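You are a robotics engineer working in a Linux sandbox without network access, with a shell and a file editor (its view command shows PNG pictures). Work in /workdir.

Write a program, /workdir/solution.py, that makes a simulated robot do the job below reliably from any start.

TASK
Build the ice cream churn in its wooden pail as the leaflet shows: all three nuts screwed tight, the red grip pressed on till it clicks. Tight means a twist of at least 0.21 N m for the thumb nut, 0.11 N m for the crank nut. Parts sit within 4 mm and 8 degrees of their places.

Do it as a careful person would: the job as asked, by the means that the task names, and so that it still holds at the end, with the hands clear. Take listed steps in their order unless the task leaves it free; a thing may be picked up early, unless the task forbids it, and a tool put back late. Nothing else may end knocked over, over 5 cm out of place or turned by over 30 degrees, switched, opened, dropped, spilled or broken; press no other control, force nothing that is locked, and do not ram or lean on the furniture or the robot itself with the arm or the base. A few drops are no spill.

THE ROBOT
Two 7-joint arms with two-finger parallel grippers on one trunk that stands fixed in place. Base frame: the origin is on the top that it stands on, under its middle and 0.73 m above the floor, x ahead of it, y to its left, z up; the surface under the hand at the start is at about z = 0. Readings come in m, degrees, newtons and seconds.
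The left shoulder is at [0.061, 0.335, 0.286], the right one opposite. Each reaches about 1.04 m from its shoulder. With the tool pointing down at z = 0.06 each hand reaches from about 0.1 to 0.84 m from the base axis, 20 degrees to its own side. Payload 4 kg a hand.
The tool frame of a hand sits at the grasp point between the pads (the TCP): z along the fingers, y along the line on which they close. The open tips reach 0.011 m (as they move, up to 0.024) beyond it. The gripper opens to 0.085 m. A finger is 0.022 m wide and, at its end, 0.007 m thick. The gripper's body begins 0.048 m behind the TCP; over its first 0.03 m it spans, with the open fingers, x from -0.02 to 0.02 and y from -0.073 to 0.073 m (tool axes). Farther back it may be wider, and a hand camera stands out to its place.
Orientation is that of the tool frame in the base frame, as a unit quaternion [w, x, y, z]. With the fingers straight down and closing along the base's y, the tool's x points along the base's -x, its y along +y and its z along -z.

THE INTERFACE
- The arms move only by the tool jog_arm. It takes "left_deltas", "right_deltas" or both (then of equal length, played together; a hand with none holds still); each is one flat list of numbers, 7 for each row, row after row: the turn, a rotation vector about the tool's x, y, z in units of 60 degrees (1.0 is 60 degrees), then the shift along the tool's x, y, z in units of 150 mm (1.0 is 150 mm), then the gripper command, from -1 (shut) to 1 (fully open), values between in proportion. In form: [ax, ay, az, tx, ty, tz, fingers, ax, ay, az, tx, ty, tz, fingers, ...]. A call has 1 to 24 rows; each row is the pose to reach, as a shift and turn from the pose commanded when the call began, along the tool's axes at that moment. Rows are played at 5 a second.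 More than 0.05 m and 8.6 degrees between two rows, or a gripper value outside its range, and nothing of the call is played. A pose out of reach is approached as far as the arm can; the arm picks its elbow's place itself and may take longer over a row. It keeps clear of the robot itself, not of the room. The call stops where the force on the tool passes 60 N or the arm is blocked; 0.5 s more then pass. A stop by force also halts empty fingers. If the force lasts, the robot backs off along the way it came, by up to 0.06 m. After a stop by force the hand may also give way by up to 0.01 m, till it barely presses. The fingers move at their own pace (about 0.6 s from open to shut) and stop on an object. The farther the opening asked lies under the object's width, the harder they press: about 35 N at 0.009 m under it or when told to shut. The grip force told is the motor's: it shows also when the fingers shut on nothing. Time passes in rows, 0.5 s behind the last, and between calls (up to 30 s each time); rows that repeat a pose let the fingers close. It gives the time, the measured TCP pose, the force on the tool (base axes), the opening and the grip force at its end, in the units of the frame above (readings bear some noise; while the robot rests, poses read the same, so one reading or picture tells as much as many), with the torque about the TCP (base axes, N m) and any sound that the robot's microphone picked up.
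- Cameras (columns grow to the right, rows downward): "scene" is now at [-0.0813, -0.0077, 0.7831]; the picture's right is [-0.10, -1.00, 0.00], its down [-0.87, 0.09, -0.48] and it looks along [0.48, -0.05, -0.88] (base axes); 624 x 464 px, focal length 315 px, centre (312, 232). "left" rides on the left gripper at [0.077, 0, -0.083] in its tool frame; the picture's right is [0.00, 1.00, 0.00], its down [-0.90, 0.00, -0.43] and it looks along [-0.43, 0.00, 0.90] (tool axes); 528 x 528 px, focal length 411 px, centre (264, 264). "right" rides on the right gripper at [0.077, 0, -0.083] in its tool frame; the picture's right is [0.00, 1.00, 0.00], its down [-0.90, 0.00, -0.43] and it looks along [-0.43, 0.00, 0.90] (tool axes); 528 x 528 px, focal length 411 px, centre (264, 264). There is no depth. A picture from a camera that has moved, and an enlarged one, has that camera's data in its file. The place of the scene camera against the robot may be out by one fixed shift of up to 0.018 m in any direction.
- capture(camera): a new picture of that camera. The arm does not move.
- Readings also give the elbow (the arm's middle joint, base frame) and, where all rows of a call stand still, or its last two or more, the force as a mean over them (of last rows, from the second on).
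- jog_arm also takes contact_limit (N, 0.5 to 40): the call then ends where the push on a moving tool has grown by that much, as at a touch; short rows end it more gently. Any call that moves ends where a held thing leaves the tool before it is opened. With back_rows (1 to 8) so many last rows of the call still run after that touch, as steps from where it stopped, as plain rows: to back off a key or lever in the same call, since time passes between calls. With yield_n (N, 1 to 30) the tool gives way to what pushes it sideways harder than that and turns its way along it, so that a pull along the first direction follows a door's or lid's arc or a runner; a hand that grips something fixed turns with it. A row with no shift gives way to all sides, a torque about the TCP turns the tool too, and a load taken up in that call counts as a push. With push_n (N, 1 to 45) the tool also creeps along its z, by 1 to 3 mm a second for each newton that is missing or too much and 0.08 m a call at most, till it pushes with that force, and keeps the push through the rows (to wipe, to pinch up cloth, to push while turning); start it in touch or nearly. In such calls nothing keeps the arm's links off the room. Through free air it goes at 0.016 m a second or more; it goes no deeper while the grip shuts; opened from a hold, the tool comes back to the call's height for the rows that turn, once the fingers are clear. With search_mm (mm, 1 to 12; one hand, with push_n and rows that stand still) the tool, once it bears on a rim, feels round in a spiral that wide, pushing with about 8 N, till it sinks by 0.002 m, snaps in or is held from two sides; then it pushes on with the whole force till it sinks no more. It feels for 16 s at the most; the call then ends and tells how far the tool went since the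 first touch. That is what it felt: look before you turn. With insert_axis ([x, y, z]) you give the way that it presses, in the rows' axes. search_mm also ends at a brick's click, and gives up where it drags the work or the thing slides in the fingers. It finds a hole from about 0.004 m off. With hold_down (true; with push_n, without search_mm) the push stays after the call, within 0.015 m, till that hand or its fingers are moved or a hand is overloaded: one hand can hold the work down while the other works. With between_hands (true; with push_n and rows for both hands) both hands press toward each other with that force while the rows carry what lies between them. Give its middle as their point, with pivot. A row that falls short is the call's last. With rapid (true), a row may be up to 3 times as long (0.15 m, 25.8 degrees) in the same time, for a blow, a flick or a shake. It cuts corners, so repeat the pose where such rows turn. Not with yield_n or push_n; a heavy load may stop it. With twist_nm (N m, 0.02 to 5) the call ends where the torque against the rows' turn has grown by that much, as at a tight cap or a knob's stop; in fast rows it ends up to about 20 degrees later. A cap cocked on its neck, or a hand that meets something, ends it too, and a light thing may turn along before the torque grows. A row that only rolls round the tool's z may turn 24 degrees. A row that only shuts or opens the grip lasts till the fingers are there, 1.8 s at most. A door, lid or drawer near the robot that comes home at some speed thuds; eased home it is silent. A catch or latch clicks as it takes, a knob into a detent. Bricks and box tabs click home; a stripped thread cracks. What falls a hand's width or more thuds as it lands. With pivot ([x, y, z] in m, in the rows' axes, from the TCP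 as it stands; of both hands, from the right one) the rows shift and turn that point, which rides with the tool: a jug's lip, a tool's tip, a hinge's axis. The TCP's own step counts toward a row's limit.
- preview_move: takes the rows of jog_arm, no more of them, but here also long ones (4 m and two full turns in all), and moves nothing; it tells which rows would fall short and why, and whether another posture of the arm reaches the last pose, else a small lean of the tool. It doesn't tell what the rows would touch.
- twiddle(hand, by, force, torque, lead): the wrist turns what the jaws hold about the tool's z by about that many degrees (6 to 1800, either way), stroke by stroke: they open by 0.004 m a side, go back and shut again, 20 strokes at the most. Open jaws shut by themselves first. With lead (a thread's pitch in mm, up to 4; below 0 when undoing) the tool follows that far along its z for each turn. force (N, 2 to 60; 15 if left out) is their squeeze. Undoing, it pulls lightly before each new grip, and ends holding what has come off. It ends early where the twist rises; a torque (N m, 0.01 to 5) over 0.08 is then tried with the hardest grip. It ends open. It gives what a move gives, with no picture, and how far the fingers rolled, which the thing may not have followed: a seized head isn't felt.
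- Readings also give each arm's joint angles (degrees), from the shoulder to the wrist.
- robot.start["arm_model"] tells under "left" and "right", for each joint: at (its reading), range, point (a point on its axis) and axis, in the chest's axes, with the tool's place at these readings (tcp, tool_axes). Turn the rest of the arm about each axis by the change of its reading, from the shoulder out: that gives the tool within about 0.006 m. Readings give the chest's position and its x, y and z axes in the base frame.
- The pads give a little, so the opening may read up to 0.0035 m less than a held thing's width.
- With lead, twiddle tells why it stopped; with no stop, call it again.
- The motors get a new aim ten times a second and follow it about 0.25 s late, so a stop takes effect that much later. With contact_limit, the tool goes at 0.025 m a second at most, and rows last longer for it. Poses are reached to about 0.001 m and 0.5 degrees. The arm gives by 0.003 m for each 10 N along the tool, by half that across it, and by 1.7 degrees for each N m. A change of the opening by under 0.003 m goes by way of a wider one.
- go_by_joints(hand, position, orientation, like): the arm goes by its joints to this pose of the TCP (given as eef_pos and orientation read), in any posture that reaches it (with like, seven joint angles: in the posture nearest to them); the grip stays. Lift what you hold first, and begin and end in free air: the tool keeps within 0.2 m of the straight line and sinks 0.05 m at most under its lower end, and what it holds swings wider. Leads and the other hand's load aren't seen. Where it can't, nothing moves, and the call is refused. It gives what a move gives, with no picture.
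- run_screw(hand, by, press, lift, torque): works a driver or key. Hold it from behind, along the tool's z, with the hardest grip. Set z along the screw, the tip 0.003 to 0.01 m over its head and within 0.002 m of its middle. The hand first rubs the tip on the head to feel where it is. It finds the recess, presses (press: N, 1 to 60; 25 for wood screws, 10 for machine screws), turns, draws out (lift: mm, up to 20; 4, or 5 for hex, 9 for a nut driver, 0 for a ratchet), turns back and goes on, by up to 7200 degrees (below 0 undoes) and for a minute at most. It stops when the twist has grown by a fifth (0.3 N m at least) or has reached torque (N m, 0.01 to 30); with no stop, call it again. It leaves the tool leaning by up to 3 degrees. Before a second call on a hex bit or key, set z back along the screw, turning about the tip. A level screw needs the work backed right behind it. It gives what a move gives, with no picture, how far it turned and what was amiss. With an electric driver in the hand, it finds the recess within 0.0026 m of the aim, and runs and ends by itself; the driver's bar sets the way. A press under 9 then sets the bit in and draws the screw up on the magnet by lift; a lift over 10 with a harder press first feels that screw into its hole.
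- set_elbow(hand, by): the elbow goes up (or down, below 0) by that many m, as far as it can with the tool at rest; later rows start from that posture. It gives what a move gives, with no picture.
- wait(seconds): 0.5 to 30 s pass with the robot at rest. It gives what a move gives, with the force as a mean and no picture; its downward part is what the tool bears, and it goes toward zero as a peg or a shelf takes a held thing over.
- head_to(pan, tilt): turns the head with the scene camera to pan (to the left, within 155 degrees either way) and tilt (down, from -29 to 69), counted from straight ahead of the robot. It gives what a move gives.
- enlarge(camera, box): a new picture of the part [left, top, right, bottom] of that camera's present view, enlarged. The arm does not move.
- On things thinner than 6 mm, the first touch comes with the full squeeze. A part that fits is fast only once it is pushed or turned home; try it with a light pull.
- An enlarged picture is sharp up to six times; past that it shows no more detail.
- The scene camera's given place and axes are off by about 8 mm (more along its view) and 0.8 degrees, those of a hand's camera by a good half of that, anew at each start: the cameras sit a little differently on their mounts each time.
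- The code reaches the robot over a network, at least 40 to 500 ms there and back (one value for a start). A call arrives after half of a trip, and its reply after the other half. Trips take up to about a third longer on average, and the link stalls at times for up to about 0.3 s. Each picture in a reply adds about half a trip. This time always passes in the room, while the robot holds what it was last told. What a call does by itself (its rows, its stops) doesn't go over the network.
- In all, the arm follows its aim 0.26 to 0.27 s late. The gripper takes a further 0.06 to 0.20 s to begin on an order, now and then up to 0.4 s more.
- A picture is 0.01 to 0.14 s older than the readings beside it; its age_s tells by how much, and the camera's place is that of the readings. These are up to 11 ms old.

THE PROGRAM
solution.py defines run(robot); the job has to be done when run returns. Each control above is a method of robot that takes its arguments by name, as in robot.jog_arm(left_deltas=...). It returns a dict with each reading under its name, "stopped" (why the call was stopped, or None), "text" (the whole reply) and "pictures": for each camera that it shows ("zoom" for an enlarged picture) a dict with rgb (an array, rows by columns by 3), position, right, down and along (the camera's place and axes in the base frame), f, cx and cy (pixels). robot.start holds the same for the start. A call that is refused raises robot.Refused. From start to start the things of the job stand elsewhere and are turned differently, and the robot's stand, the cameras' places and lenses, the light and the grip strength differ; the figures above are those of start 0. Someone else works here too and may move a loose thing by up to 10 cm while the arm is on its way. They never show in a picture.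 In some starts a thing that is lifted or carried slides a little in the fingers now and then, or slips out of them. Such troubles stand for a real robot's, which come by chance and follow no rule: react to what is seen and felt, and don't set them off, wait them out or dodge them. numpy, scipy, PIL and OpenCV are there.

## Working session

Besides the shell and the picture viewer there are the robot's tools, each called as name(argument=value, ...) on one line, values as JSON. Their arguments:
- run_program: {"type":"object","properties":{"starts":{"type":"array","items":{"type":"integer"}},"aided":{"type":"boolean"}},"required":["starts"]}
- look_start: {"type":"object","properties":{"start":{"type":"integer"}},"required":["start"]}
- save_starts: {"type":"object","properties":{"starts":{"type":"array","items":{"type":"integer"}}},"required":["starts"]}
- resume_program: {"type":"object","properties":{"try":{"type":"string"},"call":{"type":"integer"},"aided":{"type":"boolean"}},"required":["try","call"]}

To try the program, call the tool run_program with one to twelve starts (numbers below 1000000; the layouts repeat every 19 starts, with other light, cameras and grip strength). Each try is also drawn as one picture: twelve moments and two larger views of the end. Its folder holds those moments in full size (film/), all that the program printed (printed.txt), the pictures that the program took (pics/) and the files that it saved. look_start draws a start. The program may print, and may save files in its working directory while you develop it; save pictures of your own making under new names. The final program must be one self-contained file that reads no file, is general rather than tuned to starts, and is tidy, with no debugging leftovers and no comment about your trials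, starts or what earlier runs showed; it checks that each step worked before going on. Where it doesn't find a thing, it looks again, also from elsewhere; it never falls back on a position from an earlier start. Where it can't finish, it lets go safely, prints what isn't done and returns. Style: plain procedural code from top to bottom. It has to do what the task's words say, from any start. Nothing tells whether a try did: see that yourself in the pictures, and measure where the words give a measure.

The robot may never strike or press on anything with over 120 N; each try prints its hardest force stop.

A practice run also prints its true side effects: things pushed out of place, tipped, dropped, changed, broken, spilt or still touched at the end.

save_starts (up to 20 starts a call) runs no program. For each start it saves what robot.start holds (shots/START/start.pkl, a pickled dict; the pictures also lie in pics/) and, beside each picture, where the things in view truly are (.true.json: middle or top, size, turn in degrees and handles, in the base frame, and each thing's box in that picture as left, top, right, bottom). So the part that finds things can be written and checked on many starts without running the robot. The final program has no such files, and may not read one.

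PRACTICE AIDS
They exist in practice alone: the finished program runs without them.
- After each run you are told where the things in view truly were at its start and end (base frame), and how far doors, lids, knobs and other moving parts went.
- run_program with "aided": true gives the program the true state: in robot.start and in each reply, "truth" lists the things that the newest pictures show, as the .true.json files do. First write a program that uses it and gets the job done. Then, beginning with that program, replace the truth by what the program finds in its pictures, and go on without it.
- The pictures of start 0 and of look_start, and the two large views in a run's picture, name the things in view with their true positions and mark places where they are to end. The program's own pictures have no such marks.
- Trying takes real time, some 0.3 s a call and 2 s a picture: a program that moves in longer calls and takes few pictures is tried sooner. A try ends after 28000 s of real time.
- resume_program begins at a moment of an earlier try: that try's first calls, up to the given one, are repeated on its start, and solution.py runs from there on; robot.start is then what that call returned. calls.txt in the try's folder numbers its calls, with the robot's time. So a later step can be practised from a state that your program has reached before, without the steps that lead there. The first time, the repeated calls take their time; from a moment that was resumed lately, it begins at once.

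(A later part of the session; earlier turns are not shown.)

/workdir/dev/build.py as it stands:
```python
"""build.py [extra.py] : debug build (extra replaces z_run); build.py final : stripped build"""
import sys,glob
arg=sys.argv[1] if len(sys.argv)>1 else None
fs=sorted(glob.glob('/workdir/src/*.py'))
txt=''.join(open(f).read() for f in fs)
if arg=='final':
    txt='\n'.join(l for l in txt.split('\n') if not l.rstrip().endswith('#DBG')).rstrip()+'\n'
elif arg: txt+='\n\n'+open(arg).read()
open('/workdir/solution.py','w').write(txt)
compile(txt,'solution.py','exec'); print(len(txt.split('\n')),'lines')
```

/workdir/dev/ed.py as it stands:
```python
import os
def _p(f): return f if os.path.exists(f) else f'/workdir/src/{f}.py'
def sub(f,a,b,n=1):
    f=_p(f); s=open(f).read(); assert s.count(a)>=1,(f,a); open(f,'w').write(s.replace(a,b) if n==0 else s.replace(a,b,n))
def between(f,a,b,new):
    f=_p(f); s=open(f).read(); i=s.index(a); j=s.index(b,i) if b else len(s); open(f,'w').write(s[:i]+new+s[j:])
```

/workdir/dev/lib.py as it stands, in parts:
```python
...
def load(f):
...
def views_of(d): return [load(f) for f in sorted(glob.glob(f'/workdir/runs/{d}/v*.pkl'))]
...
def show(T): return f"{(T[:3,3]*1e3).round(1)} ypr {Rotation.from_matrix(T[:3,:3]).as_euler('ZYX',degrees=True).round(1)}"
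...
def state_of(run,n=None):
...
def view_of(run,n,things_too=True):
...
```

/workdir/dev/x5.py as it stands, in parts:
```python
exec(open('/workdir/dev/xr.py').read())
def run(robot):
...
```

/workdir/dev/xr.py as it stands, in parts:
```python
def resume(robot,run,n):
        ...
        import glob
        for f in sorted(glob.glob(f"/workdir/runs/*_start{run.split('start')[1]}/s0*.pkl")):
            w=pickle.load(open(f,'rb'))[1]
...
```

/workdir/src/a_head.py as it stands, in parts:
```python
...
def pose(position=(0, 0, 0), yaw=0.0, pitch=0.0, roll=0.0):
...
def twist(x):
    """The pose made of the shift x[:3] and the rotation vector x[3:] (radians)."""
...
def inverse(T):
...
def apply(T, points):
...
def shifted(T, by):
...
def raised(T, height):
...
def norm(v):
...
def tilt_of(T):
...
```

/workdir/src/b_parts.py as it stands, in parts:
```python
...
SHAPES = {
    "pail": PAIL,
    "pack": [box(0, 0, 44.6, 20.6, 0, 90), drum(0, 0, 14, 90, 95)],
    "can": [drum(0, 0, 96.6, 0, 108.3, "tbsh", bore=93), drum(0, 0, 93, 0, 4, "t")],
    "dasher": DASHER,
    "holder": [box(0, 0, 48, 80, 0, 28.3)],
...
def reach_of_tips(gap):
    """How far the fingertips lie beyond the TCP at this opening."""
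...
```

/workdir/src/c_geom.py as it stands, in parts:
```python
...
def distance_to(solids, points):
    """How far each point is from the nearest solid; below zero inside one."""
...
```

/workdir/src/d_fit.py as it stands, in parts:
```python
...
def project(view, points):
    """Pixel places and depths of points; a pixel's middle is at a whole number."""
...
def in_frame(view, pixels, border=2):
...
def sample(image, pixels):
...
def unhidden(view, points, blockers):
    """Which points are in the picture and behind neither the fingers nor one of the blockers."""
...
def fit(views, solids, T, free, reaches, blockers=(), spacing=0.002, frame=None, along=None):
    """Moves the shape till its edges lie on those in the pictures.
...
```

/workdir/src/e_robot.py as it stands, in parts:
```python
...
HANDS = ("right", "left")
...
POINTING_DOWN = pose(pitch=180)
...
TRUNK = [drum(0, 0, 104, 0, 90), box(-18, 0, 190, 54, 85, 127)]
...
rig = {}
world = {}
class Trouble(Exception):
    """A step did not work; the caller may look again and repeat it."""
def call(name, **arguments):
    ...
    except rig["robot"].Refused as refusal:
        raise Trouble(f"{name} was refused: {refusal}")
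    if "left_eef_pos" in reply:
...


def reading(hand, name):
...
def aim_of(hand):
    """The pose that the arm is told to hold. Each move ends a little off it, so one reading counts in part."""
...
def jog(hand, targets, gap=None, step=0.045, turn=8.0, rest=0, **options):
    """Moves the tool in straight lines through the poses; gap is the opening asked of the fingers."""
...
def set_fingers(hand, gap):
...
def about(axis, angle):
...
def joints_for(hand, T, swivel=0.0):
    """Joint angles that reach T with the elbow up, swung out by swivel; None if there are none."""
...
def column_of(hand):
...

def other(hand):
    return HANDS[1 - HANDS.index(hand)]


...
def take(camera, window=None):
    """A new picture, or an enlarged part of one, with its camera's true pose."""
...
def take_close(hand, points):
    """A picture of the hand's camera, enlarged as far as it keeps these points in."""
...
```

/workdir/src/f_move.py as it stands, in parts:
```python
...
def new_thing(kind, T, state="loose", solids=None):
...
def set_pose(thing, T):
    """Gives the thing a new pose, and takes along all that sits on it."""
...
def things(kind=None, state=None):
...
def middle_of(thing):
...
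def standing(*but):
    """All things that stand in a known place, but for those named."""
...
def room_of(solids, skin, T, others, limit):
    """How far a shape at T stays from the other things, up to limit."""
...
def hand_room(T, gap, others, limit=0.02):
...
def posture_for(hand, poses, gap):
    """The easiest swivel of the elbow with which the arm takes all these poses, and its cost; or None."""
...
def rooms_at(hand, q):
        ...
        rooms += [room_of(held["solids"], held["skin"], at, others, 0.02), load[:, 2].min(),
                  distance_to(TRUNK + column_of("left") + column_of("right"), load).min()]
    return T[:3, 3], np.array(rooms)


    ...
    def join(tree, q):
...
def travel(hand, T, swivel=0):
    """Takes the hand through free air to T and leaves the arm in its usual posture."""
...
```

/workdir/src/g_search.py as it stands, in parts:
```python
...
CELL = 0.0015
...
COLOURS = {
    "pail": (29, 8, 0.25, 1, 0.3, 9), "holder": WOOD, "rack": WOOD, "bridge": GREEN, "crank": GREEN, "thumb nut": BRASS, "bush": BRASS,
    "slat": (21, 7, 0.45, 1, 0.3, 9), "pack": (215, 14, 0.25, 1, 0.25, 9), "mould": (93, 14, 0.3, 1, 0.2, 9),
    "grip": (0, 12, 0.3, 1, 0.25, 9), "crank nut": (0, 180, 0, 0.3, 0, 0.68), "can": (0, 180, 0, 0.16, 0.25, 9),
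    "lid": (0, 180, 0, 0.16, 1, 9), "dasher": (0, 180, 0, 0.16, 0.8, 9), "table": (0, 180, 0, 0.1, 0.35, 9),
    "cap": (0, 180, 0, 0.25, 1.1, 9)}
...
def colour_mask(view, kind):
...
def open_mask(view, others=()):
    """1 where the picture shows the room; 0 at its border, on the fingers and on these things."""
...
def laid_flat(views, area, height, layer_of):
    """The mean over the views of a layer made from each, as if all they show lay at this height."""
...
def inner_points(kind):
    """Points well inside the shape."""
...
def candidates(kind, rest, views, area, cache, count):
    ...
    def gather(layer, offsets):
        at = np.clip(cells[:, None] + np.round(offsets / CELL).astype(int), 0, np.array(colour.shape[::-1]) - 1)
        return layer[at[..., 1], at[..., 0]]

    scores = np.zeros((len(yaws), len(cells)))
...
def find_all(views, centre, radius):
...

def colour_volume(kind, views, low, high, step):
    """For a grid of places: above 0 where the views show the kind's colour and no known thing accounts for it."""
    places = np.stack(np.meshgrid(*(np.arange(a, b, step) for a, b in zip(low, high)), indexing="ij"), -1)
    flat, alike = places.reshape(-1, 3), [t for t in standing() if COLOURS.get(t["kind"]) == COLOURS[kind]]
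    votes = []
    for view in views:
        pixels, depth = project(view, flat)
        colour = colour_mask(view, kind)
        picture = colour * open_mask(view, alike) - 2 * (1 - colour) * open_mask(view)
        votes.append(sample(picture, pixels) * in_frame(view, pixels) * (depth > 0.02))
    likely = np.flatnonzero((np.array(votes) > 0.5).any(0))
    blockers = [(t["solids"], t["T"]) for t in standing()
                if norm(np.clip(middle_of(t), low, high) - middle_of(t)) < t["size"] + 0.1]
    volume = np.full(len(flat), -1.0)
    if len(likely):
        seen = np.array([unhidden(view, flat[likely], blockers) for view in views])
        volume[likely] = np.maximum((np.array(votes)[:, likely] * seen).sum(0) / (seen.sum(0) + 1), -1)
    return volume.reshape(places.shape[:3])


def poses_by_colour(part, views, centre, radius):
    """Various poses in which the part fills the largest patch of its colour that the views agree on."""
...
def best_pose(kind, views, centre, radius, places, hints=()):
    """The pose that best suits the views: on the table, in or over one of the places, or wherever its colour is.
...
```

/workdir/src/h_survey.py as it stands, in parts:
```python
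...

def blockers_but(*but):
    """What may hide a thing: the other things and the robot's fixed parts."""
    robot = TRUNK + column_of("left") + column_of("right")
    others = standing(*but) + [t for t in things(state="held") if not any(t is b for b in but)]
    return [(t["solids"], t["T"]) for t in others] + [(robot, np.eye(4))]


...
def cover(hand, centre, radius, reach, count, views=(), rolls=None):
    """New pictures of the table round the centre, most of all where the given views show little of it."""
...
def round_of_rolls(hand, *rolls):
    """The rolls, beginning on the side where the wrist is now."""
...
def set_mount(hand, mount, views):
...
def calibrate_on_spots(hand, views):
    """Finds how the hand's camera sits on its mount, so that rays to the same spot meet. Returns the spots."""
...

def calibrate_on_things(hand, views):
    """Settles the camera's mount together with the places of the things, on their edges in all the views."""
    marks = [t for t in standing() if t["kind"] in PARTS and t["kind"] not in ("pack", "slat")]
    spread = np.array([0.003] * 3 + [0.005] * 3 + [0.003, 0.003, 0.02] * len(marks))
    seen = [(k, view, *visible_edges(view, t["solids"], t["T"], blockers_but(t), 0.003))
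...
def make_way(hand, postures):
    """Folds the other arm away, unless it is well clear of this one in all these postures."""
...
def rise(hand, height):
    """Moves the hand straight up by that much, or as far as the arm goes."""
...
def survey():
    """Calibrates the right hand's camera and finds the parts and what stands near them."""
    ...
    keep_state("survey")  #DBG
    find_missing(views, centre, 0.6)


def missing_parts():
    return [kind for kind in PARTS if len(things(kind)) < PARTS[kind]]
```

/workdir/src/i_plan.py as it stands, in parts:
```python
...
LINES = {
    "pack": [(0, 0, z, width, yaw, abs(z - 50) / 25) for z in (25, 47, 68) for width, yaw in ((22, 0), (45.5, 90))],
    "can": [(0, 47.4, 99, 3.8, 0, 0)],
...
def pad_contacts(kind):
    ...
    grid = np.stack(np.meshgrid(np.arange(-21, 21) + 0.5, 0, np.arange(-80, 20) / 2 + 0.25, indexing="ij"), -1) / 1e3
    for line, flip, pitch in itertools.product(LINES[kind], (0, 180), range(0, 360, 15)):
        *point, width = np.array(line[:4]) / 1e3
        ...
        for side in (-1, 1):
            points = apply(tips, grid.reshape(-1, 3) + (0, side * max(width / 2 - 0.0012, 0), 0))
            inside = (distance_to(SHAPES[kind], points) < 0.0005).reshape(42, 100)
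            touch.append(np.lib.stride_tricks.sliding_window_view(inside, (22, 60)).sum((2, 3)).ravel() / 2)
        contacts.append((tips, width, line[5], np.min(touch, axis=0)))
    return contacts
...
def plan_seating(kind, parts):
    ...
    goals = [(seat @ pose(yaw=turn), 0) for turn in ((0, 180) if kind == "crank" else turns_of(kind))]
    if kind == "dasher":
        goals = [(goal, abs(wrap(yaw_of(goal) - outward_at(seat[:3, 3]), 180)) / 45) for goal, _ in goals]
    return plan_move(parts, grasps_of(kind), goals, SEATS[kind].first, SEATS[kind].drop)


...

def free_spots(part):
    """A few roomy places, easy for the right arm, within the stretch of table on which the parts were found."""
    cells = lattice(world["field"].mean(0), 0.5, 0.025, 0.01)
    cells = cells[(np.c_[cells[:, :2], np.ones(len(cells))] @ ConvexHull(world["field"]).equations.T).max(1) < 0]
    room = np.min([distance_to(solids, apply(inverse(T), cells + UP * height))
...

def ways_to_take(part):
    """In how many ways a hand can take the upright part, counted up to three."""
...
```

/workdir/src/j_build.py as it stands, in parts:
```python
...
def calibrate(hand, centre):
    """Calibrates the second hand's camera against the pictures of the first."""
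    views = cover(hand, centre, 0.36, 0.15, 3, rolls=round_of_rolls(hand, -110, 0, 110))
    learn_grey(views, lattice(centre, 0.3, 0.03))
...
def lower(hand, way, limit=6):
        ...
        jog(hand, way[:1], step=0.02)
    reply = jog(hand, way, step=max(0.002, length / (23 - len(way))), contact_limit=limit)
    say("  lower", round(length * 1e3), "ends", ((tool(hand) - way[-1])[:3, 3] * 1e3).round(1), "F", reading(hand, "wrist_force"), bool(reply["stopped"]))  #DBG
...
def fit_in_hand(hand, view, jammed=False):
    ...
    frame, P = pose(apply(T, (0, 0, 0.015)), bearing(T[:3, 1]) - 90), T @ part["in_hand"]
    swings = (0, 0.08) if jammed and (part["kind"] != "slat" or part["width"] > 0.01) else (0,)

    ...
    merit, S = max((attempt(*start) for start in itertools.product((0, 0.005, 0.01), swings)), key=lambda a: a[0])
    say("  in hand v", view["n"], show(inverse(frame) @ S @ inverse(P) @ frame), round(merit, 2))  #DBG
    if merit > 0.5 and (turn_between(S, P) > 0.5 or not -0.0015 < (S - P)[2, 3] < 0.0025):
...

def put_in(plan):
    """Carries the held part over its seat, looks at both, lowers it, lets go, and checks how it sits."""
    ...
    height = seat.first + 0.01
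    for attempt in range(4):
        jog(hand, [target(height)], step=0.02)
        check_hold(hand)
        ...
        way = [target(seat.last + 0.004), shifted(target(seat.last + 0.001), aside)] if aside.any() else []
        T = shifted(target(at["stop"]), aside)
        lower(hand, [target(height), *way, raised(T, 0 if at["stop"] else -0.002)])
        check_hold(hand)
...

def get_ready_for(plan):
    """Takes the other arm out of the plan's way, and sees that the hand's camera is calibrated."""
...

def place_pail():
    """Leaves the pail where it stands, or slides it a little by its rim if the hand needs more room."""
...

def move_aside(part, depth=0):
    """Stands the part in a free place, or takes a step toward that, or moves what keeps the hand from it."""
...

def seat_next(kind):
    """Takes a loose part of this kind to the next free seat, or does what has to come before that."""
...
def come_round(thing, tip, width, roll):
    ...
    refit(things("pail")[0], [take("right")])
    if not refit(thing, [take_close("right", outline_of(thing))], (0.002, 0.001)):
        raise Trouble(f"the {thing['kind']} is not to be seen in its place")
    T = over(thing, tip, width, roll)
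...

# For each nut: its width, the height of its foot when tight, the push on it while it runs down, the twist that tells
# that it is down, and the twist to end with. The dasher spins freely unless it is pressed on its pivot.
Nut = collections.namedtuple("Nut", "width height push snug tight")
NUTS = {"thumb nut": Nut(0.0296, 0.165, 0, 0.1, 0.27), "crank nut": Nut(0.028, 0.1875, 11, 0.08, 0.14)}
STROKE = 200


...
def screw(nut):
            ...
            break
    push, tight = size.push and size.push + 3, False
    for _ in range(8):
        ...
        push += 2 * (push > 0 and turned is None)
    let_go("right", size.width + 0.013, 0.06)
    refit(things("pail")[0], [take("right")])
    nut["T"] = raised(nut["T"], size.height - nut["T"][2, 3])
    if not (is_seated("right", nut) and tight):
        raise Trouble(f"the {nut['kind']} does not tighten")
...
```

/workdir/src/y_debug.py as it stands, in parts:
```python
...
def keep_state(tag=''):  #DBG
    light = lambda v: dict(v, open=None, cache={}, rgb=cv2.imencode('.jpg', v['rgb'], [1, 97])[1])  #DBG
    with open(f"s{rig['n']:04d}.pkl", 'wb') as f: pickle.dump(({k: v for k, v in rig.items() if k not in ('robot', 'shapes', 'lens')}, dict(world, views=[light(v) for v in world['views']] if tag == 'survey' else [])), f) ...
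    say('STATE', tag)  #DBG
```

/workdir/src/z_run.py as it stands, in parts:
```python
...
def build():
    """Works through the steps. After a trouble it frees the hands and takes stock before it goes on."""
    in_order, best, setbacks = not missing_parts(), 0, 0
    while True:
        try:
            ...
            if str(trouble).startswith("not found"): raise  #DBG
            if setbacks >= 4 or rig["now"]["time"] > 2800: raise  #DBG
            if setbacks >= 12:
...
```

View /workdir/view/a.png

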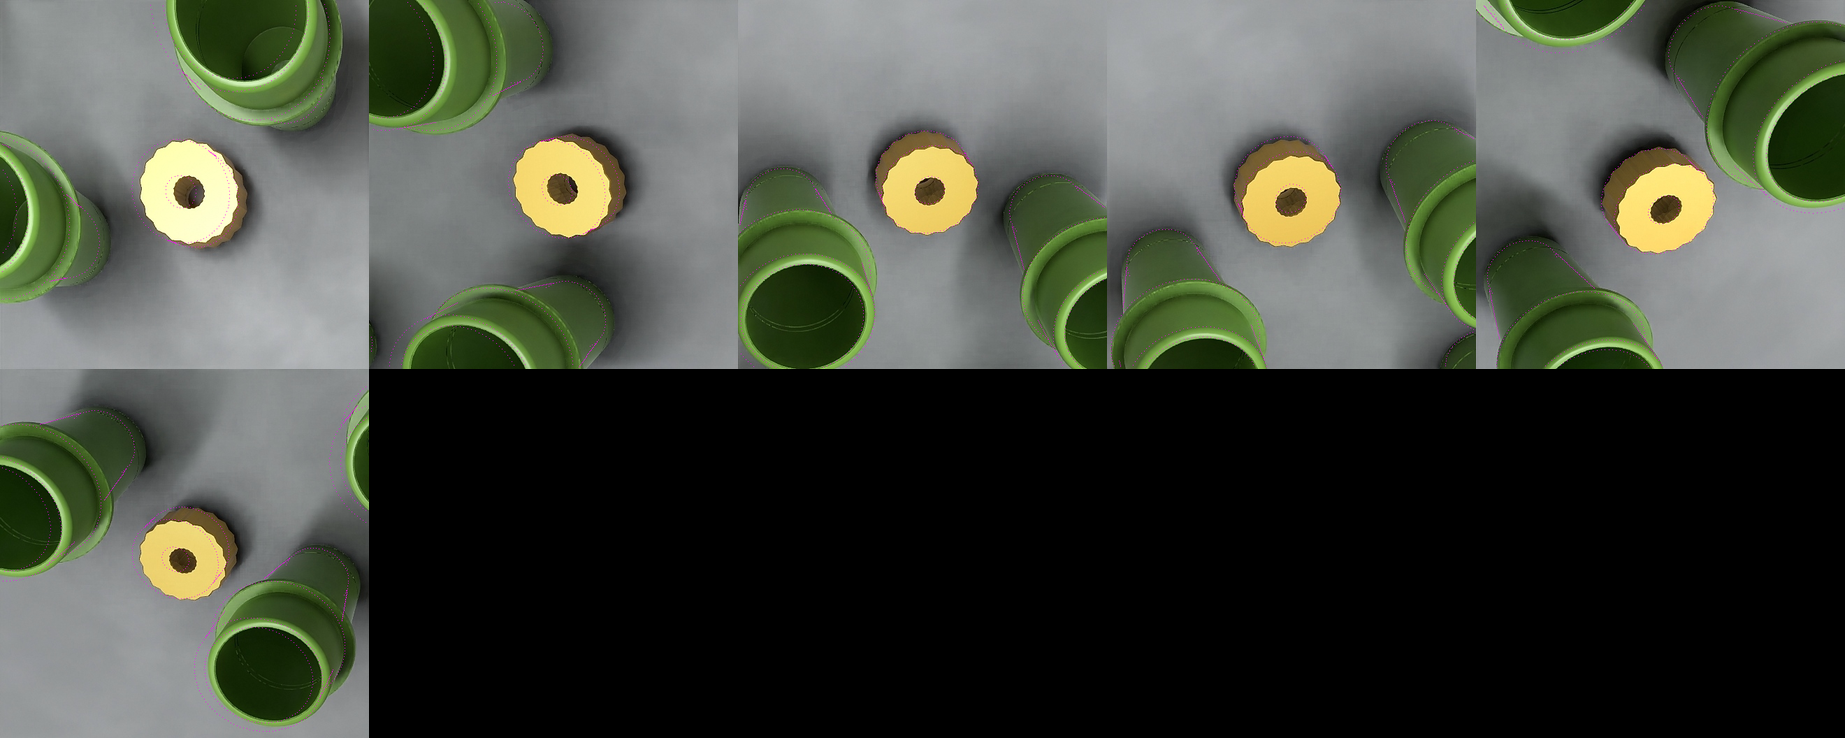

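```bash
cd /workdir && cat > /tmp/t.py <<'E'
exec(open('/workdir/dev/lib.py').read())
run='036_start86'
state_of(run,31 if os.path.exists(f'/workdir/runs/{run}/s0031.pkl') else int(sorted(glob.glob(f'/workdir/runs/{run}/s0*.pkl'))[0][-8:-4])); old=world['views']
for v in old: v['rgb']=cv2.imdecode(v['rgb'],1)
state_of(run,320)
L=[v for v in views_of(run) if v['camera']=='left']; print([v['n'] for v in L])
cal=L[:3]; close=[v for v in L if v['zoom']>1.5]
nut=new_thing('thumb nut',pose((0.2732,0.3979,0)))
def test(m):
    for v in L: v['pose']=v['given']@rig['mount']['left']
    P=np.array([fit([v],nut['solids'],nut['T'],(0.01,0.01,0,0,0,0),(0.005,0.003,0.002,0.001))[0][:2,3] for v in close])*1e3
    print(m,P.mean(0).round(1),'spread',P.std(0).round(2))
def reset(): set_mount('left',np.eye(4),L)
reset(); calibrate_on_spots('left',cal+old); test('spots+old')
M=rig['mount']['left'].copy(); keep=[t['T'].copy() for t in world['things']]
calibrate_on_things('left',cal); test('things')
reset(); calibrate_on_spots('left',cal); test('spots alone')
wide=[v for v in L if v['zoom']<1.5]
reset(); calibrate_on_spots('left',wide+old); test(f'spots {len(wide)}+old')
reset(); calibrate_on_spots('left',wide[:5]+old); test(f'spots 5+old')
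E
python3 /tmp/t.py; grep -h "mount" runs/03[3-6]*/log.txt | grep left; grep -h "mount change right" runs/03[56]*/log.txt | cut -d' ' -f6-
```

```text
[353, 355, 358, 360, 362, 364, 383, 385, 387]
mount left [0.98 2.64 0.43] [-0.272  1.097 -0.008] 23 0.00021
spots+old [274.3 398.2] spread [1.34 1.09]
mount change left [-0.11 -0.39  0.04] [ 0.053 -0.015  0.053] 2 0.97
things [274.5 398.3] spread [1.27 1.56]
mount left [0.98 2.64 0.43] [-0.272  1.097 -0.008] 23 0.00021
spots alone [274.3 398.2] spread [1.34 1.09]
mount left [0.98 2.64 0.43] [-0.272  1.097 -0.008] 23 0.00021
spots 3+old [274.3 398.2] spread [1.34 1.09]
mount left [0.98 2.64 0.43] [-0.272  1.097 -0.008] 23 0.00021
spots 5+old [274.3 398.2] spread [1.34 1.09]
[163 381s] mount left [ 0.63  3.81 -0.76] [ 0.573  0.079 -0.227] 1949 0.00028
[163 381s] mount change left [ 2.   -0.69  0.02] [-0.025 -0.158  0.069] 19 0.97
[208 455s] mount left [5.86 0.71 0.41] [0.091 0.032 0.045] 1045 0.0003
[208 455s] mount change left [-0.37 -0.25  0.1 ] [-0.023  0.048 -0.007] 20 0.93
[554 1492s] mount left [-0.1   1.84 -1.51] [0.085 0.149 0.033] 1498 0.00026
[554 1492s] mount change left [-0.38 -0.13  0.98] [-0.01   0.042  0.074] 27 0.86
[186 436s] mount left [ 2.75  2.   -1.73] [ 0.375 -0.082 -0.409] 1517 0.00031
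[186 436s] mount change left [-0.27  0.86  1.21] [0.135 0.042 0.168] 21 0.96
[162 459s] mount left [ 0.42 -0.24  6.02] [0.189 0.02  0.068] 1657 0.0003
[162 459s] mount change left [-2.29 -0.48  0.91] [-0.069  0.186 -0.16 ] 19 0.95
[358 1135s] mount left [10.87  2.89  1.75] [-0.143 -0.033 -0.043] 1190 0.00026
[358 1135s] mount change left [-0.45  1.08 -2.09] [-0.029  0.099  0.016] 3 0.97
[55 182s] mount left [-3.67 -2.6  -6.45] [ 0.464 -0.944 -0.262] 1681 0.00028
[55 182s] mount change left [ 0.54 -0.05 -0.13] [ 0.016 -0.061  0.097] 23 0.95
[196 463s] mount left [2.41 1.83 0.86] [ 0.135 -0.799  0.387] 1270 0.00027
[196 463s] mount change left [-0.32 -0.49  1.06] [-0.037  0.042 -0.109] 19 0.97
[-0.17  0.13 -0.45] [ 0.007  0.021 -0.006] 94 0.94
[ 0.15  0.36 -0.75] [ 0.026 -0.013  0.048] 84 0.94
[-0.13 -0.16  0.02] [-0.015  0.008 -0.007] 92 0.93
[-0.04 -0.26  0.58] [-0.014 -0.001  0.   ] 84 0.94
[ 0.66 -0.29  0.46] [-0.027 -0.086 -0.006] 94 0.94
[0.53 0.44 0.3 ] [ 0.066 -0.062 -0.024] 107 0.92
[ 0.26 -0.09 -0.49] [-0.029 -0.033  0.007] 88 0.94
[-0.14  0.17  0.33] [0.022 0.024 0.08 ] 121 0.93
[0.16 0.43 0.09] [ 0.079 -0.023 -0.025] 91 0.9
[0.64 0.78 0.22] [ 0.122 -0.075  0.06 ] 80 0.91
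[-0.11 -0.21 -0.32] [-0.025  0.007 -0.062] 85 0.95
[-0.02 -0.08 -0.33] [-0.011 -0.001  0.023] 85 0.95
[-0.43 -0.31 -0.19] [-0.035  0.052 -0.01 ] 103 0.95
[-0.02  0.2   0.2 ] [ 0.022  0.    -0.021] 92 0.88
[-0.33 -0.15  0.61] [ 0.006  0.031 -0.037] 83 0.93
[0.23 0.19 0.37] [ 0.025 -0.029  0.016] 89 0.9
[0.6  0.12 0.1 ] [ 0.024 -0.066 -0.01 ] 93 0.94
[ 0.2  -0.1   0.15] [ 0.008 -0.019 -0.01 ] 101 0.96
```

```bash
cd /workdir && cp -r src src_bak4 && cat > /tmp/e.py <<'E'
exec(open('/workdir/dev/ed.py').read())
# memory
sub('g_search','''        at = np.clip(cells[:, None] + np.round(offsets / CELL).astype(int), 0, np.array(colour.shape[::-1]) - 1)
        return layer[at[..., 1], at[..., 0]]
''','''        places, steps = (np.int32(np.round(at) @ (1, colour.shape[1])) for at in (cells, offsets / CELL))
        return layer.reshape(-1, *layer.shape[2:]).take(places[:, None] + steps, axis=0, mode="clip")
''')
between('g_search','def colour_volume','def poses_by_colour','''def colour_volume(kind, views, low, high, step):
    """For a grid of places: above 0 where the views show the kind's colour and no known thing accounts for it."""
    alike = [t for t in standing() if COLOURS.get(t["kind"]) == COLOURS[kind]]
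    masks = [colour_mask(view, kind) for view in views]
    pictures = [mask * open_mask(view, alike) - 2 * (1 - mask) * open_mask(view) for view, mask in zip(views, masks)]
    blockers = [(t["solids"], t["T"]) for t in standing()
                if norm(np.clip(middle_of(t), low, high) - middle_of(t)) < t["size"] + 0.1]
    grid = np.stack(np.meshgrid(*(np.arange(a, b, step) for a, b in zip(low, high)), indexing="ij"), -1)
    volume = []
    for places in np.array_split(grid.reshape(-1, 3), 1 + grid.size // 400000):
        shown = [project(view, places) for view in views]
        votes = np.array([sample(picture, pixels) * in_frame(view, pixels) * (depth > 0.02)
                          for view, picture, (pixels, depth) in zip(views, pictures, shown)])
        likely = (votes > 0.5).any(0)
        seen = np.array([unhidden(view, places[likely], blockers) for view in views])
        volume.append(np.full(len(places), -1.0))
        volume[-1][likely] = np.maximum((votes[:, likely] * seen).sum(0) / (seen.sum(0) + 1), -1)
    return np.concatenate(volume).reshape(grid.shape[:3])


''')
sub('h_survey','''    find_missing(views, centre, 0.6)
''','''    find_missing(views, centre, 0.6)
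    for view in views:
        view.update(open=None, cache=dict(spots=view["cache"]["spots"]))
''')
# pads must not meet a wider stretch of the part
sub('i_plan','''            points = apply(tips, grid.reshape(-1, 3) + (0, side * max(width / 2 - 0.0012, 0), 0))
            inside = (distance_to(SHAPES[kind], points) < 0.0005).reshape(42, 100)
            touch.append(np.lib.stride_tricks.sliding_window_view(inside, (22, 60)).sum((2, 3)).ravel() / 2)
''','''            within, beyond = (area(tips, side * y) for y in (max(width / 2 - 0.0012, 0), width / 2 + 0.0015))
            touch.append(within * (beyond == 0))
''')
sub('i_plan','''    for line, flip, pitch in itertools.product(LINES[kind]''','''
    def area(tips, y):
        inside = distance_to(SHAPES[kind], apply(tips, grid.reshape(-1, 3) + (0, y, 0))) < 0.0005
        return np.lib.stride_tricks.sliding_window_view(inside.reshape(42, 100), (22, 60)).sum((2, 3)).ravel() / 2

    for line, flip, pitch in itertools.product(LINES[kind]''')
# tightening
between('j_build','''    push, tight = size.push and size.push + 3, False''','''    let_go("right", size.width + 0.013, 0.06)''','''    push, torque, borne = size.push and size.push + 3, size.tight, 0
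    for _ in range(9):
        turned = stroke(nut, push, torque, 4)
        borne = 0 if turned is None or turned > 40 else borne + (2 if turned < 12 else 1)
        if borne >= 2:
            break
        if turned is None:
            push, torque = push and push + 2, max(0.95 * torque, size.least)
''')
sub('j_build','if not (is_seated("right", nut) and tight):','if not (is_seated("right", nut) and borne >= 2):')
between('j_build','# For each nut: its width','STROKE = 200','''# For each nut: its width, the height of its foot when tight, the push on it while it runs down, the twist that tells
# that it is down, the twist to end with, and the least that will do where it slips between the pads.
# The dasher spins freely unless it is pressed on its pivot.
Nut = collections.namedtuple("Nut", "width height push snug tight least")
NUTS = {"thumb nut": Nut(0.0296, 0.165, 0, 0.1, 0.27, 0.235), "crank nut": Nut(0.028, 0.1875, 11, 0.08, 0.14, 0.14)}
''')
sub('j_build','''    if not refit(thing, [take_close("right", outline_of(thing))], (0.002, 0.001)):
        raise Trouble(f"the {thing['kind']} is not to be seen in its place")''','''    view = take_close("right", outline_of(thing))
    if not (refit(thing, [view], (0.002, 0.001)) or refit(thing, [view], (0.006, 0.003, 0.001))):
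        raise Trouble(f"the {thing['kind']} is not to be seen in its place")''')
# second camera
sub('h_survey','def calibrate_on_things(hand, views):','def calibrate_on_things(hand, views, doubt):')
sub('h_survey','''    """Settles the camera's mount together with the places of the things, on their edges in all the views."""''','''    """Settles the camera's mount together with the places of the things, which may be off by doubt, on their edges."""''')
sub('h_survey','[0.003] * 3 + [0.005] * 3 + [0.003, 0.003, 0.02] * len(marks)','[0.002] * 3 + [0.004] * 3 + [doubt, doubt, 7 * doubt] * len(marks)')
sub('h_survey','    calibrate_on_things(hand, views)\n','    calibrate_on_things(hand, views, 0.003)\n')
sub('j_build','''    views = cover(hand, centre, 0.36, 0.15, 3, rolls=round_of_rolls(hand, -110, 0, 110))''','''    centre = (centre + things("pail")[0]["T"][:3, 3]) / 2
    views = cover(hand, centre, 0.36, 0.2, 5, rolls=round_of_rolls(hand, -130, -65, 0, 65, 130))''')
sub('j_build','    calibrate_on_things(hand, views)\n','    calibrate_on_things(hand, views, 0.0005)\n')
sub('e_robot','''        raise Trouble(f"{name} was refused: {refusal}")''','''        say("   refused", name, arguments.get("hand"), np.round(arguments.get("like", [])), [reading(h, "joint angles").round() for h in HANDS], str(refusal)[:80])  #DBG
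        raise Trouble(f"{name} was refused: {refusal}")''')
sub('y_debug','''f"s{rig['n']:04d}.pkl", 'wb')''','''"survey.pkl" if tag == 'survey' else f"s{rig['n']:04d}.pkl", 'wb')''')
sub('/workdir/dev/xr.py','''sorted(glob.glob(f"/workdir/runs/*_start{run.split('start')[1]}/s0*.pkl"))''','''glob.glob(f"/workdir/runs/{run}/survey.pkl")+sorted(glob.glob(f"/workdir/runs/*_start{run.split('start')[1]}/s*.pkl"))''')
E
python3 /tmp/e.py && sed -i 's/calibrate_on_things(.right.,vs)/calibrate_on_things("right",vs,0.003)/' /tmp/t.py && cat > /tmp/t.py <<'E'
exec(open('/workdir/dev/lib.py').read())
import resource,tracemalloc
def say(*a): pass
def mem(m): print(m,resource.getrusage(resource.RUSAGE_SELF).ru_maxrss//1024,'MB peak; traced',[x//2**20 for x in tracemalloc.get_traced_memory()],round(time.time()-t0),flush=True); tracemalloc.reset_peak()
t0=time.time(); tracemalloc.start(); mem('start')
run='036_start77'
state_of(run,30); vs=world['views']
for v in vs: v['rgb']=cv2.imdecode(v['rgb'],1) if v['rgb'].ndim<3 else v['rgb']
c=things('pail')[0]['T'][:3,3]; world['things']=things('pail'); TEST['props']=[]
find_all(vs,c,0.56); mem('find_all')
print(missing_parts())
s,T=best_pose('crank nut',vs,c,0.6,[]); print(s,show(T)); mem('best nut')
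print(best_pose('pack',vs,c,0.7,[])[0]); mem('best pack')
print(best_pose('can',vs,c,0.7,[])[0]); mem('best can')
E
python3 /tmp/t.py
```

```text
start 95 MB peak; traced [0, 0] 0
find_all 410 MB peak; traced [174, 303] 36
['crank nut']
0.719647644843596 [ 419.9 -651.5   29.7] ypr [ 53.   44.5 171.3]
best nut 565 MB peak; traced [175, 432] 79
0.06911369587347445
best pack 620 MB peak; traced [175, 480] 108
0.4184972962079603
best can 737 MB peak; traced [175, 620] 137
```

```bash
cd /workdir && cat > /tmp/e.py <<'E'
exec(open('/workdir/dev/ed.py').read())
between('g_search','    def gather(layer, offsets):','    best, found = scores.max(0), []','''    places = cells @ (1, colour.shape[1])

    def summed(layer, offsets, weights):
        flat, steps = layer.reshape(colour.size, -1), np.round(offsets / CELL).astype(int) @ (1, colour.shape[1])
        return sum(flat.take(places + step, axis=0, mode="clip") @ weight for step, weight in zip(steps, np.float32(weights)))

    scores = np.zeros((len(yaws), len(cells)), np.float32)
    for height in np.unique(heights):
        if height not in cache:
            cache[height] = np.float16(cv2.GaussianBlur(laid_flat(views, area, height, edge_layer), (0, 0), 0.8))
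        layer = np.float32(cache[height])
        for k, R in enumerate(turns):
            along = tangents[heights == height, :2] @ R.T
            doubled = np.c_[along[:, 0] ** 2 - along[:, 1] ** 2, 2 * along[:, 0] * along[:, 1]]
            scores[k] += summed(layer, points[heights == height, :2] @ R.T, doubled / len(points))
    for k, R in enumerate(turns):
        scores[k] *= summed(colour, inner @ R.T, np.full((len(inner), 1), 1 / len(inner)))
''')
E
python3 /tmp/e.py; python3 /tmp/t.py
```

```text
start 95 MB peak; traced [0, 0] 0
find_all 372 MB peak; traced [174, 259] 29
['crank nut']
0.719647644843596 [ 419.9 -651.5   29.7] ypr [ 53.   44.5 171.3]
best nut 551 MB peak; traced [175, 417] 65
0.06911369587347445
best pack 589 MB peak; traced [175, 450] 90
0.4184972962079603
best can 589 MB peak; traced [175, 332] 112
```

```bash
cd /workdir && cat > /tmp/e.py <<'E'
exec(open('/workdir/dev/ed.py').read())
between('j_build','    swings = (0, 0.08) if jammed','    say("  in hand v"','''    starts = [(sunk, 0, 0) for sunk in (0, 0.005, 0.01)]
    if jammed and (part["kind"] != "slat" or part["width"] > 0.01):
        starts += itertools.product((0, 0.005), (0, -3, 3, -6, 6), (0.08,))

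    def attempt(sunk, swung, doubt):
        free, reaches = (0.0003, 0.0001, 0.005, 0, doubt, 0), (0.005,) * (doubt > 0) + (0.003, 0.0015, 0.001)
        S = raised(frame @ pose(pitch=swung) @ inverse(frame) @ P, -sunk)
        S, support = fit([view], part["solids"], S, free, reaches, (), 0.0005, frame, T[:3, 1])
        return support - 5 * norm(apply(S @ inverse(P), frame[:3, 3]) - frame[:3, 3]) - 0.1 * (doubt > 0), S

    merit, S = max((attempt(*start) for start in starts), key=lambda a: a[0])
''')
sub('j_build','''        T = shifted(target(at["stop"]), aside)
        lower(hand, [target(height), *way''','''        if kind == "dasher":
            way = [P @ inverse(part["in_hand"]) for P in way_into_can(raised(goal(), seat.first))]
        T = shifted(target(at["stop"]), aside)
        lower(hand, [target(height), *way''')
sub('j_build','def put_in(plan):','''def way_into_can(T):
    """Poses that dip two of the dasher's four feet into the can and then the other two; at T they are level with its rim."""
    steps = [(5, 1, -1), (0, 1, -1), (0, 1, -1), (0, 1, 1), (0, 1, 1), (-6, 0.5, 1), (-12, 0, 0)]
    return [T @ twist(np.array([0.0011 * side, 0.0011 * side, height / 1e3, -0.06 * lean, 0.06 * lean, 0]))
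            for height, lean, side in steps]


def put_in(plan):''')
sub('j_build','step=max(0.002, length / (23 - len(way)))','step=max(0.002, length / (23 - min(len(way), 4)))')
E
python3 /tmp/e.py; cat dev/t25.py; cat > /tmp/t.py <<'E'
exec(open('/workdir/dev/lib.py').read())
state_of('036_start94',159)
for n in (171,174,177,181,211,214,217):
    v=view_of('036_start94',n)
    tr=v['truth']; tr=tr['things'] if isinstance(tr,dict) else tr
    p=things('dasher')[0]; p['in_hand']=inverse(v['tool'])@p['T']; p['width']=0.0137; rig['held']['right']=p
    t=time.time(); fit_in_hand('right',v,True); print('   truth',[(t['centre'],t.get('tilt')) for t in tr if t['name']=='churn dasher'],'model',(apply(p['T'],(0,0,0.093))*1e3).round(1),round(tilt_of(p['T']),1),round(time.time()-t,1))
E
python3 /tmp/t.py
```

```text
exec(open('/workdir/dev/lib.py').read())
for r in sys.argv[1:]:
    start_of(int(r.split('start')[1])); inh=None
    for v in views_of(r):
        held=[(k,T) for k,s,T,so in v['things'] if s=='held']
        if not held or v['camera']=='scene': inh=None; continue
        k,P=held[0]; T=v['tool']
        if inh is None: inh=inverse(T)@P
        P=T@inh; part=new_thing(k,P); m=middle_of(part)
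        tr=[t for t in v['truth'] or [] if NAMES.get(t['name'])==k and norm(np.array(t['centre'])-m)<0.02]
        if not tr: continue
        tr=tr[0]; frame=pose(apply(T,(0,0,0.015)),bearing(T[:3,1])-90); out=[]
        for free,reaches in (((0.0001,0.0001,0.0001,0,0,0),(0.001,)),((0.0003,0.0001,0.005,0,0,0),(0.004,0.002,0.001)),((0.0003,0.0001,0.005,0,0.08,0),(0.005,0.003,0.0015,0.001))):
            S,s=fit([v],part['solids'],P,free,reaches,(),0.0005,frame,T[:3,1]); D=inverse(frame)@S@inverse(P)@frame
            out.append(f"z{D[2,3]*1e3:5.1f} a{np.degrees(D[0,2]):5.1f} s{s:.2f}" if free[2]>0.001 else f"s{s:.2f}")
        e=frame[:3,:3].T@(np.array(tr['centre'])-m)*1e3
        print(r[-2:],v['n'],k[:6],'true',e.round(),tr.get('tilt'),'|',' | '.join(out))
  in hand v 171 [-0.2  0.   0.1] ypr [-0.  0.  0.] 0.99
   truth [([0.229, -0.491, 0.223], 0)] model [ 229.2 -491.9  222.5] 0.2 0.3
  in hand v 174 [0.1 0.  0.1] ypr [-0.   3.2 -0. ] 0.87
  SLID
   truth [([0.227, -0.493, 0.222], 3)] model [ 227.1 -494.2  222.2] 3.3 0.3
  in hand v 177 [-0.1 -0.   0.5] ypr [0. 3. 0.] 0.79
  SLID
   truth [([0.229, -0.494, 0.224], 3)] model [ 229.5 -495.3  223.8] 2.6 0.3
  in hand v 181 [ -0.7   0.  -10.4] ypr [ 0.  0. -0.] 0.73
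  SLID
   truth [([0.23, -0.491, 0.223], 1)] model [ 229.1 -493.4  212.7] 0.3 0.3
  in hand v 211 [-0.1  0.  -0.1] ypr [0. 0. 0.] 0.77
   truth [([0.231, -0.49, 0.224], 0)] model [ 229.1 -493.3  223.7] 0.3 0.3
  in hand v 214 [ 0.5 -0.  -3.7] ypr [-0.  0.  0.] 0.74
  SLID
   truth [([0.229, -0.488, 0.223], 1)] model [ 227.5 -491.5  219. ] 0.4 0.3
  in hand v 217 [-0.1  0.  -2.6] ypr [-0.  0.  0.] 0.75
  SLID
   truth [([0.229, -0.486, 0.226], 4)] model [ 226.2 -492.2  220.1] 0.2 0.3
```

```bash
cd /workdir && cat > /tmp/e.py <<'E'
exec(open('/workdir/dev/ed.py').read())
sub('j_build','    for attempt in range(4):\n        jog(hand, [target(height)]','    for attempt in range(2 if kind == "dasher" else 4):\n        jog(hand, [target(height)]')
sub('i_plan','''def free_spots(part):''','''def outside_field(places):
    """How far the places lie outside the stretch of table on which the parts were found; below zero inside."""
    sides = ConvexHull(world["field"]).equations
    return (places[..., :2] @ sides[:, :2].T + sides[:, 2]).max(-1)


def free_spots(part):''')
sub('i_plan','''    """A few roomy places, easy for the right arm, within the stretch of table on which the parts were found."""''','''    """A few roomy places among those of the parts, easy for the right arm."""''')
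sub('i_plan','''cells[(np.c_[cells[:, :2], np.ones(len(cells))] @ ConvexHull(world["field"]).equations.T).max(1) < 0]''','cells[outside_field(cells) < 0]')
sub('i_plan','def ways_to_take(part):','''def ways_into_the_open(part):
    """Short shifts that bring the part away from what stands round it, the best first."""
    others, ways = standing(part) + [new_thing("robot", np.eye(4), solids=fixed_robot())], []
    for way, length in itertools.product(range(0, 360, 20), (0.035, 0.07)):
        shift = length * about("z", way)[:, 0]
        rooms = [room_of(part["solids"], part["skin"], shifted(part["T"], share * shift), others, 0.08)
                 for share in np.linspace(0, 1, 6)]
        if min(rooms) > min(rooms[0], 0.003) - 0.001:
            ways.append((rooms[-1] - 0.5 * max(outside_field(middle_of(part) + shift), 0), shift))
    return [shift for _, shift in sorted(ways, key=lambda way: -way[0])]


def plan_dragging(part):
    """How the closed fingertips can press on a part that cannot be gripped, and draw it into the open; or None."""
    inner, others = apply(part["T"], inner_points(part["kind"])), standing(part)
    spot = inner.mean(0)
    spot[2] = inner[norm((inner - spot)[:, :2]) < 0.014, 2].max(initial=0) + 0.002
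    poses = [pose(spot, yaw, pitch) @ POINTING_DOWN @ pose((0.011 * np.sign(pitch), 0, -reach_of_tips(0)))
             for yaw in range(0, 360, 20) for pitch in (0, -20, 20, -40, 40, 55)]
    options = [(reach_cost(hand, T) + 3 * (hand == "left"), hand, T) for hand in HANDS for T in poses
               if min(hand_room(raised(T, h), 0, [part]) for h in (0.008, 0.02, 0.05)) > 0]
    for shift in ways_into_the_open(part)[:8]:
        for cost, hand, T in sorted(options, key=lambda option: option[0]):
            way = [shifted(T, share * shift) for share in np.linspace(0, 1, 5)]
            if cost < np.inf and all(hand_room(P, 0, others) > 0.003 for P in way) and posture_for(hand, way, 0):
                at = station(hand, T, 0, others, (0.05, 0.1), 0.003)
                if at:
                    return dict(at, hand=hand, T=T, shift=shift)
    return None


def ways_to_take(part):''')
sub('h_survey','''def blockers_but(*but):
    """What may hide a thing: the other things and the robot's fixed parts."""
    robot = TRUNK + column_of("left") + column_of("right")
''','''def blockers_but(*but):
    """What may hide a thing: the other things and the robot's fixed parts."""
''')
sub('h_survey','[(robot, np.eye(4))]','[(fixed_robot(), np.eye(4))]')
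sub('f_move','distance_to(TRUNK + column_of("left") + column_of("right"), load)','distance_to(fixed_robot(), load)')
sub('e_robot','def other(hand):','''def fixed_robot():
    return TRUNK + column_of("left") + column_of("right")


def other(hand):''')
between('j_build','def get_ready_for(plan):','def place_pail','''def get_ready(hand, poses, swivels):
    """Takes the other arm away from these poses of the hand, and sees that the hand's camera is calibrated."""
    postures = [joints_for(hand, T, swivel) for T, swivel in zip(poses, swivels)]
    make_way(hand, postures + [np.mean(postures, axis=0)])
    if hand not in rig["calibrated"]:
        calibrate(hand, np.mean(poses, axis=0)[:3, 3] * (1, 1, 0))


def get_ready_for(plan):
    hand, part, grasp = plan["hand"], plan["part"], plan["grasp"]
    say("PLAN", part["kind"], hand, round(plan["cost"], 1), "at", show(part["T"]), "grasp", show(grasp.hold @ POINTING_DOWN), "to", show(plan["goal"]), *[(round(a["gap"] * 1e3), round(a["top"] * 1e3), round(a["stop"] * 1e3), a["swivel"], round(float(a["cost"]), 1)) for a in (plan["pick"], plan["place"])])  #DBG
    ends = ((part["T"] @ grasp.approach @ plan["pick"]["lead"], plan["pick"]), (plan["goal"] @ grasp.hold, plan["place"]))
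    get_ready(hand, *zip(*[(raised(T, h), at["swivel"]) for T, at in ends for h in (at["stop"], at["top"])]))


''')
between('j_build','def move_aside(part, depth=0):','def seat_next','''def drag_out(part):
    """Presses the closed fingertips on a part that cannot be gripped where it lies, and draws it into the open."""
    plan = plan_dragging(part)
    if plan is None:
        give_up_place(part, "cannot be reached")
    hand, T, top = plan["hand"], plan["T"], plan["top"]
    say("DRAG", part["kind"], hand, show(T @ POINTING_DOWN), plan["shift"], top)  #DBG
    get_ready(hand, [T, raised(T, top)], [plan["swivel"]] * 2)
    set_fingers(hand, 0)
    travel(hand, raised(T, top), plan["swivel"])
    if lower(hand, [raised(T, top), raised(T, 0.015)]) < 0.003 and lower(hand, [raised(T, 0.015), raised(T, -0.005)], 3) < 0.012:
        jog(hand, [shifted(aim_of(hand), plan["shift"])], step=0.004, push_n=4, insert_axis=(-T[2, :3]).tolist())
        set_pose(part, shifted(part["T"], plan["shift"]))
    rise(hand, top)
    give_up_place(part, "had to be dragged")


def move_aside(part, depth=0):
    """Stands the part in a free place, or takes a step toward that, or moves what keeps the hand from it."""
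    plan = plan_setting_down(part)
    blocker = in_the_way_of(part) if plan is None and depth < 2 else None
    if plan:
        get_ready_for(plan)
        pick_up(plan)
        put_down(plan["hand"], plan["goal"], plan["place"])
    elif blocker:
        move_aside(blocker, depth + 1)
    else:
        drag_out(part)


''')
E
python3 /tmp/e.py; cat > /tmp/t.py <<'E'
exec(open('/workdir/dev/lib.py').read())
state_of('036_start86',387); add_part('thumb nut',pose((0.2732,0.3979,0))); p=world['things'][-1]
t=time.time(); print(plan_setting_down(p) is None, round(time.time()-t))
t=time.time(); pl=plan_dragging(p); print(pl and (pl['hand'],show(pl['T']@POINTING_DOWN),pl['shift'],pl['top'],pl['swivel']), round(time.time()-t))
if pl: print(apply(pl['T'],[(s*0.011,0,0.024) for s in(-1,1)]))
state_of('035_start71',272); print([(show(t['T']),t['state']) for t in things('slat')])
E
python3 /tmp/t.py; grep -n "FOUND slat" runs/035_start71/log.txt; ls runs/035_start71/s0*
```

```text
FOUND thumb nut loose [273.2 397.9   0. ] ypr [0. 0. 0.]
True 7
('right', '[275.5 384.7  41.8] ypr [-80.  55.   0.]', array([ 0.0122, -0.0689,  0.    ]), np.float64(0.1), 0) 0
[[0.2732 0.3978 0.019 ]
 [0.271  0.4102 0.037 ]]
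[('[310.4 -21.3  20. ] ypr [49.3  0.   0. ]', 'placed')]
181:[198 559s] FOUND slat loose [454.5 321.4   8. ] ypr [7.1 0.  0. ]
200:[227 629s] FOUND slat loose [458.9 281.9  12.5] ypr [ 8.  -0.2 -0.2]
203:[233 656s] FOUND slat loose [459.7 323.2  47.4] ypr [-173.    64.9 -180. ]
251:[286 812s] FOUND slat loose [459.1 323.8  46.8] ypr [   5.5  -65.1 -178.8]
262:[299 856s] FOUND slat loose [543.7 336.1  13.3] ypr [ 10.4 -65.2  -3.3]
295:[339 978s] FOUND slat loose [458.4 281.2   8. ] ypr [7.6 0.  0. ]
runs/035_start71/s0030.pkl
runs/035_start71/s0045.pkl
runs/035_start71/s0062.pkl
runs/035_start71/s0077.pkl
runs/035_start71/s0092.pkl
runs/035_start71/s0107.pkl
runs/035_start71/s0122.pkl
runs/035_start71/s0139.pkl
runs/035_start71/s0155.pkl
runs/035_start71/s0186.pkl
runs/035_start71/s0207.pkl
runs/035_start71/s0214.pkl
runs/035_start71/s0233.pkl
runs/035_start71/s0258.pkl
runs/035_start71/s0272.pkl
runs/035_start71/s0286.pkl
runs/035_start71/s0299.pkl
runs/035_start71/s0315.pkl
runs/035_start71/s0340.pkl
runs/035_start71/s0345.pkl
```

```bash
cd /workdir && cat dev/resume.txt; ls dev/x*.py; cat > dev/mk.py <<'E'
"mk.py RUN:N ... : build a solution that resumes at whichever of these states matches, and goes on with the job"
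import sys,os
L=[(a.split(':')[0],int(a.split(':')[1])) for a in sys.argv[1:]]
open('/workdir/dev/x_auto.py','w').write(open('/workdir/dev/xr.py').read()+f'''
def run(robot):
    L={L!r}
    def off(e):
        now=pickle.load(open(f'/workdir/runs/{{e[0]}}/s{{e[1]:04d}}.pkl','rb'))[0]['now']
        return sum(np.abs(np.array(now[h+'_joint angles'])-robot.start[h+'_joint angles']).sum() for h in HANDS)
    r,n=min(L,key=off); resume(robot,r,n); say('RESUMED',r,n)
    TEST['t0']=rig['now']['time']
    try:
        build(); print('The churn is built.')
    except Trouble as trouble:
        print(f"Not finished ({{trouble}}):", ", ".join(left_to_do()))
    clear_hands(); say('END')
''')
os.system('python3 /workdir/dev/build.py /workdir/dev/x_auto.py')
E
python3 - <<'E'
exec(open('/workdir/dev/ed.py').read())
sub('z_run','''    in_order, best, setbacks = not missing_parts(), 0, 0''','''    in_order, best, setbacks = not missing_parts(), 0, 0
    in_order &= not any(rig["held"].values())  #DBG''')
sub('z_run','if setbacks >= 4 or rig["now"]["time"] > 2800: raise','if setbacks >= 5 or rig["now"]["time"] > 3000: raise')
E
python3 dev/mk.py 036_start86:315 035_start71:272 036_start84:393 036_start94:159
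```

```text
'031_start31',373
dev/x1.py
dev/x2.py
dev/x3.py
dev/x4.py
dev/x5.py
dev/x6.py
dev/xl.py
dev/xr.py
2559 lines
```

resume_program(try="036_start86", call=315, aided=true)

```text
start 86: the program ran to its end; ended at 2389 s after 462 calls; force stops 0; side effects: none; picture: runs/037_start86/film.png
truly, at the start (base frame, m): churn pail middle [0.272, -0.058, 0.089], turned -88.0 degrees; freezer pack middle [0.461, 0.235, 0.048], turned -12.0 degrees; freezer pack middle [0.421, 0.033, 0.048], turned -108.0 degrees; freezer pack middle [0.394, -0.049, 0.048], turned -87.0 degrees; freezer pack middle [0.47, 0.026, 0.048], turned -90.0 degrees; freezer pack middle [0.46, -0.237, 0.048], turned -96.0 degrees; freezer pack middle [0.397, -0.313, 0.048], turned -8.0 degrees; scraper slat middle [0.369, 0.289, 0.054], turned 21.0 degrees; scraper slat middle [0.383, 0.251, 0.054], turned 21.0 degrees; churn can middle [0.209, 0.16, 0.054], turned -90.0 degrees; churn dasher middle [0.358, 0.145, 0.093], turned 130.0 degrees; can lid middle [0.29, -0.337, 0.014], turned -77.0 degrees; churn bridge middle [0.289, -0.211, 0.008], turned 1.0 degrees; bearing bush middle [0.123, -0.056, 0.01], turned 128.0 degrees; churn crank middle [0.165, -0.289, 0.023], turned -33.0 degrees; thumb nut middle [0.3, 0.306, 0.009], turned 87.0 degrees
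truly, at the end (base frame, m): churn pail middle [0.273, -0.057, 0.089], turned -89.0 degrees; freezer pack middle [0.305, -0.113, 0.06], turned -149.0 degrees; freezer pack middle [0.24, -0.001, 0.06], turned -149.0 degrees; freezer pack middle [0.304, 0.0, 0.06], turned -30.0 degrees; freezer pack middle [0.338, -0.055, 0.06], turned -88.0 degrees; freezer pack middle [0.208, -0.057, 0.06], turned -89.0 degrees; freezer pack middle [0.241, -0.115, 0.06], turned -27.0 degrees; churn can middle [0.273, -0.056, 0.066], turned -89.0 degrees; can lid middle [0.273, -0.056, 0.126], turned -25.0 degrees; churn bridge middle [0.273, -0.057, 0.158], turned 91.0 degrees; bearing bush middle [0.273, -0.056, 0.163], turned 1.0 degrees; churn crank middle [0.272, -0.025, 0.194], turned 91.0 degrees; thumb nut middle [0.271, 0.044, 0.174], turned 58.0 degrees; thumb nut middle [0.275, -0.158, 0.174], turned 3.0 degrees; crank nut middle [0.273, -0.056, 0.2], turned 130.0 degrees; crank grip middle [0.272, 0.007, 0.202], turned 77.0 degrees
The churn is built.
```

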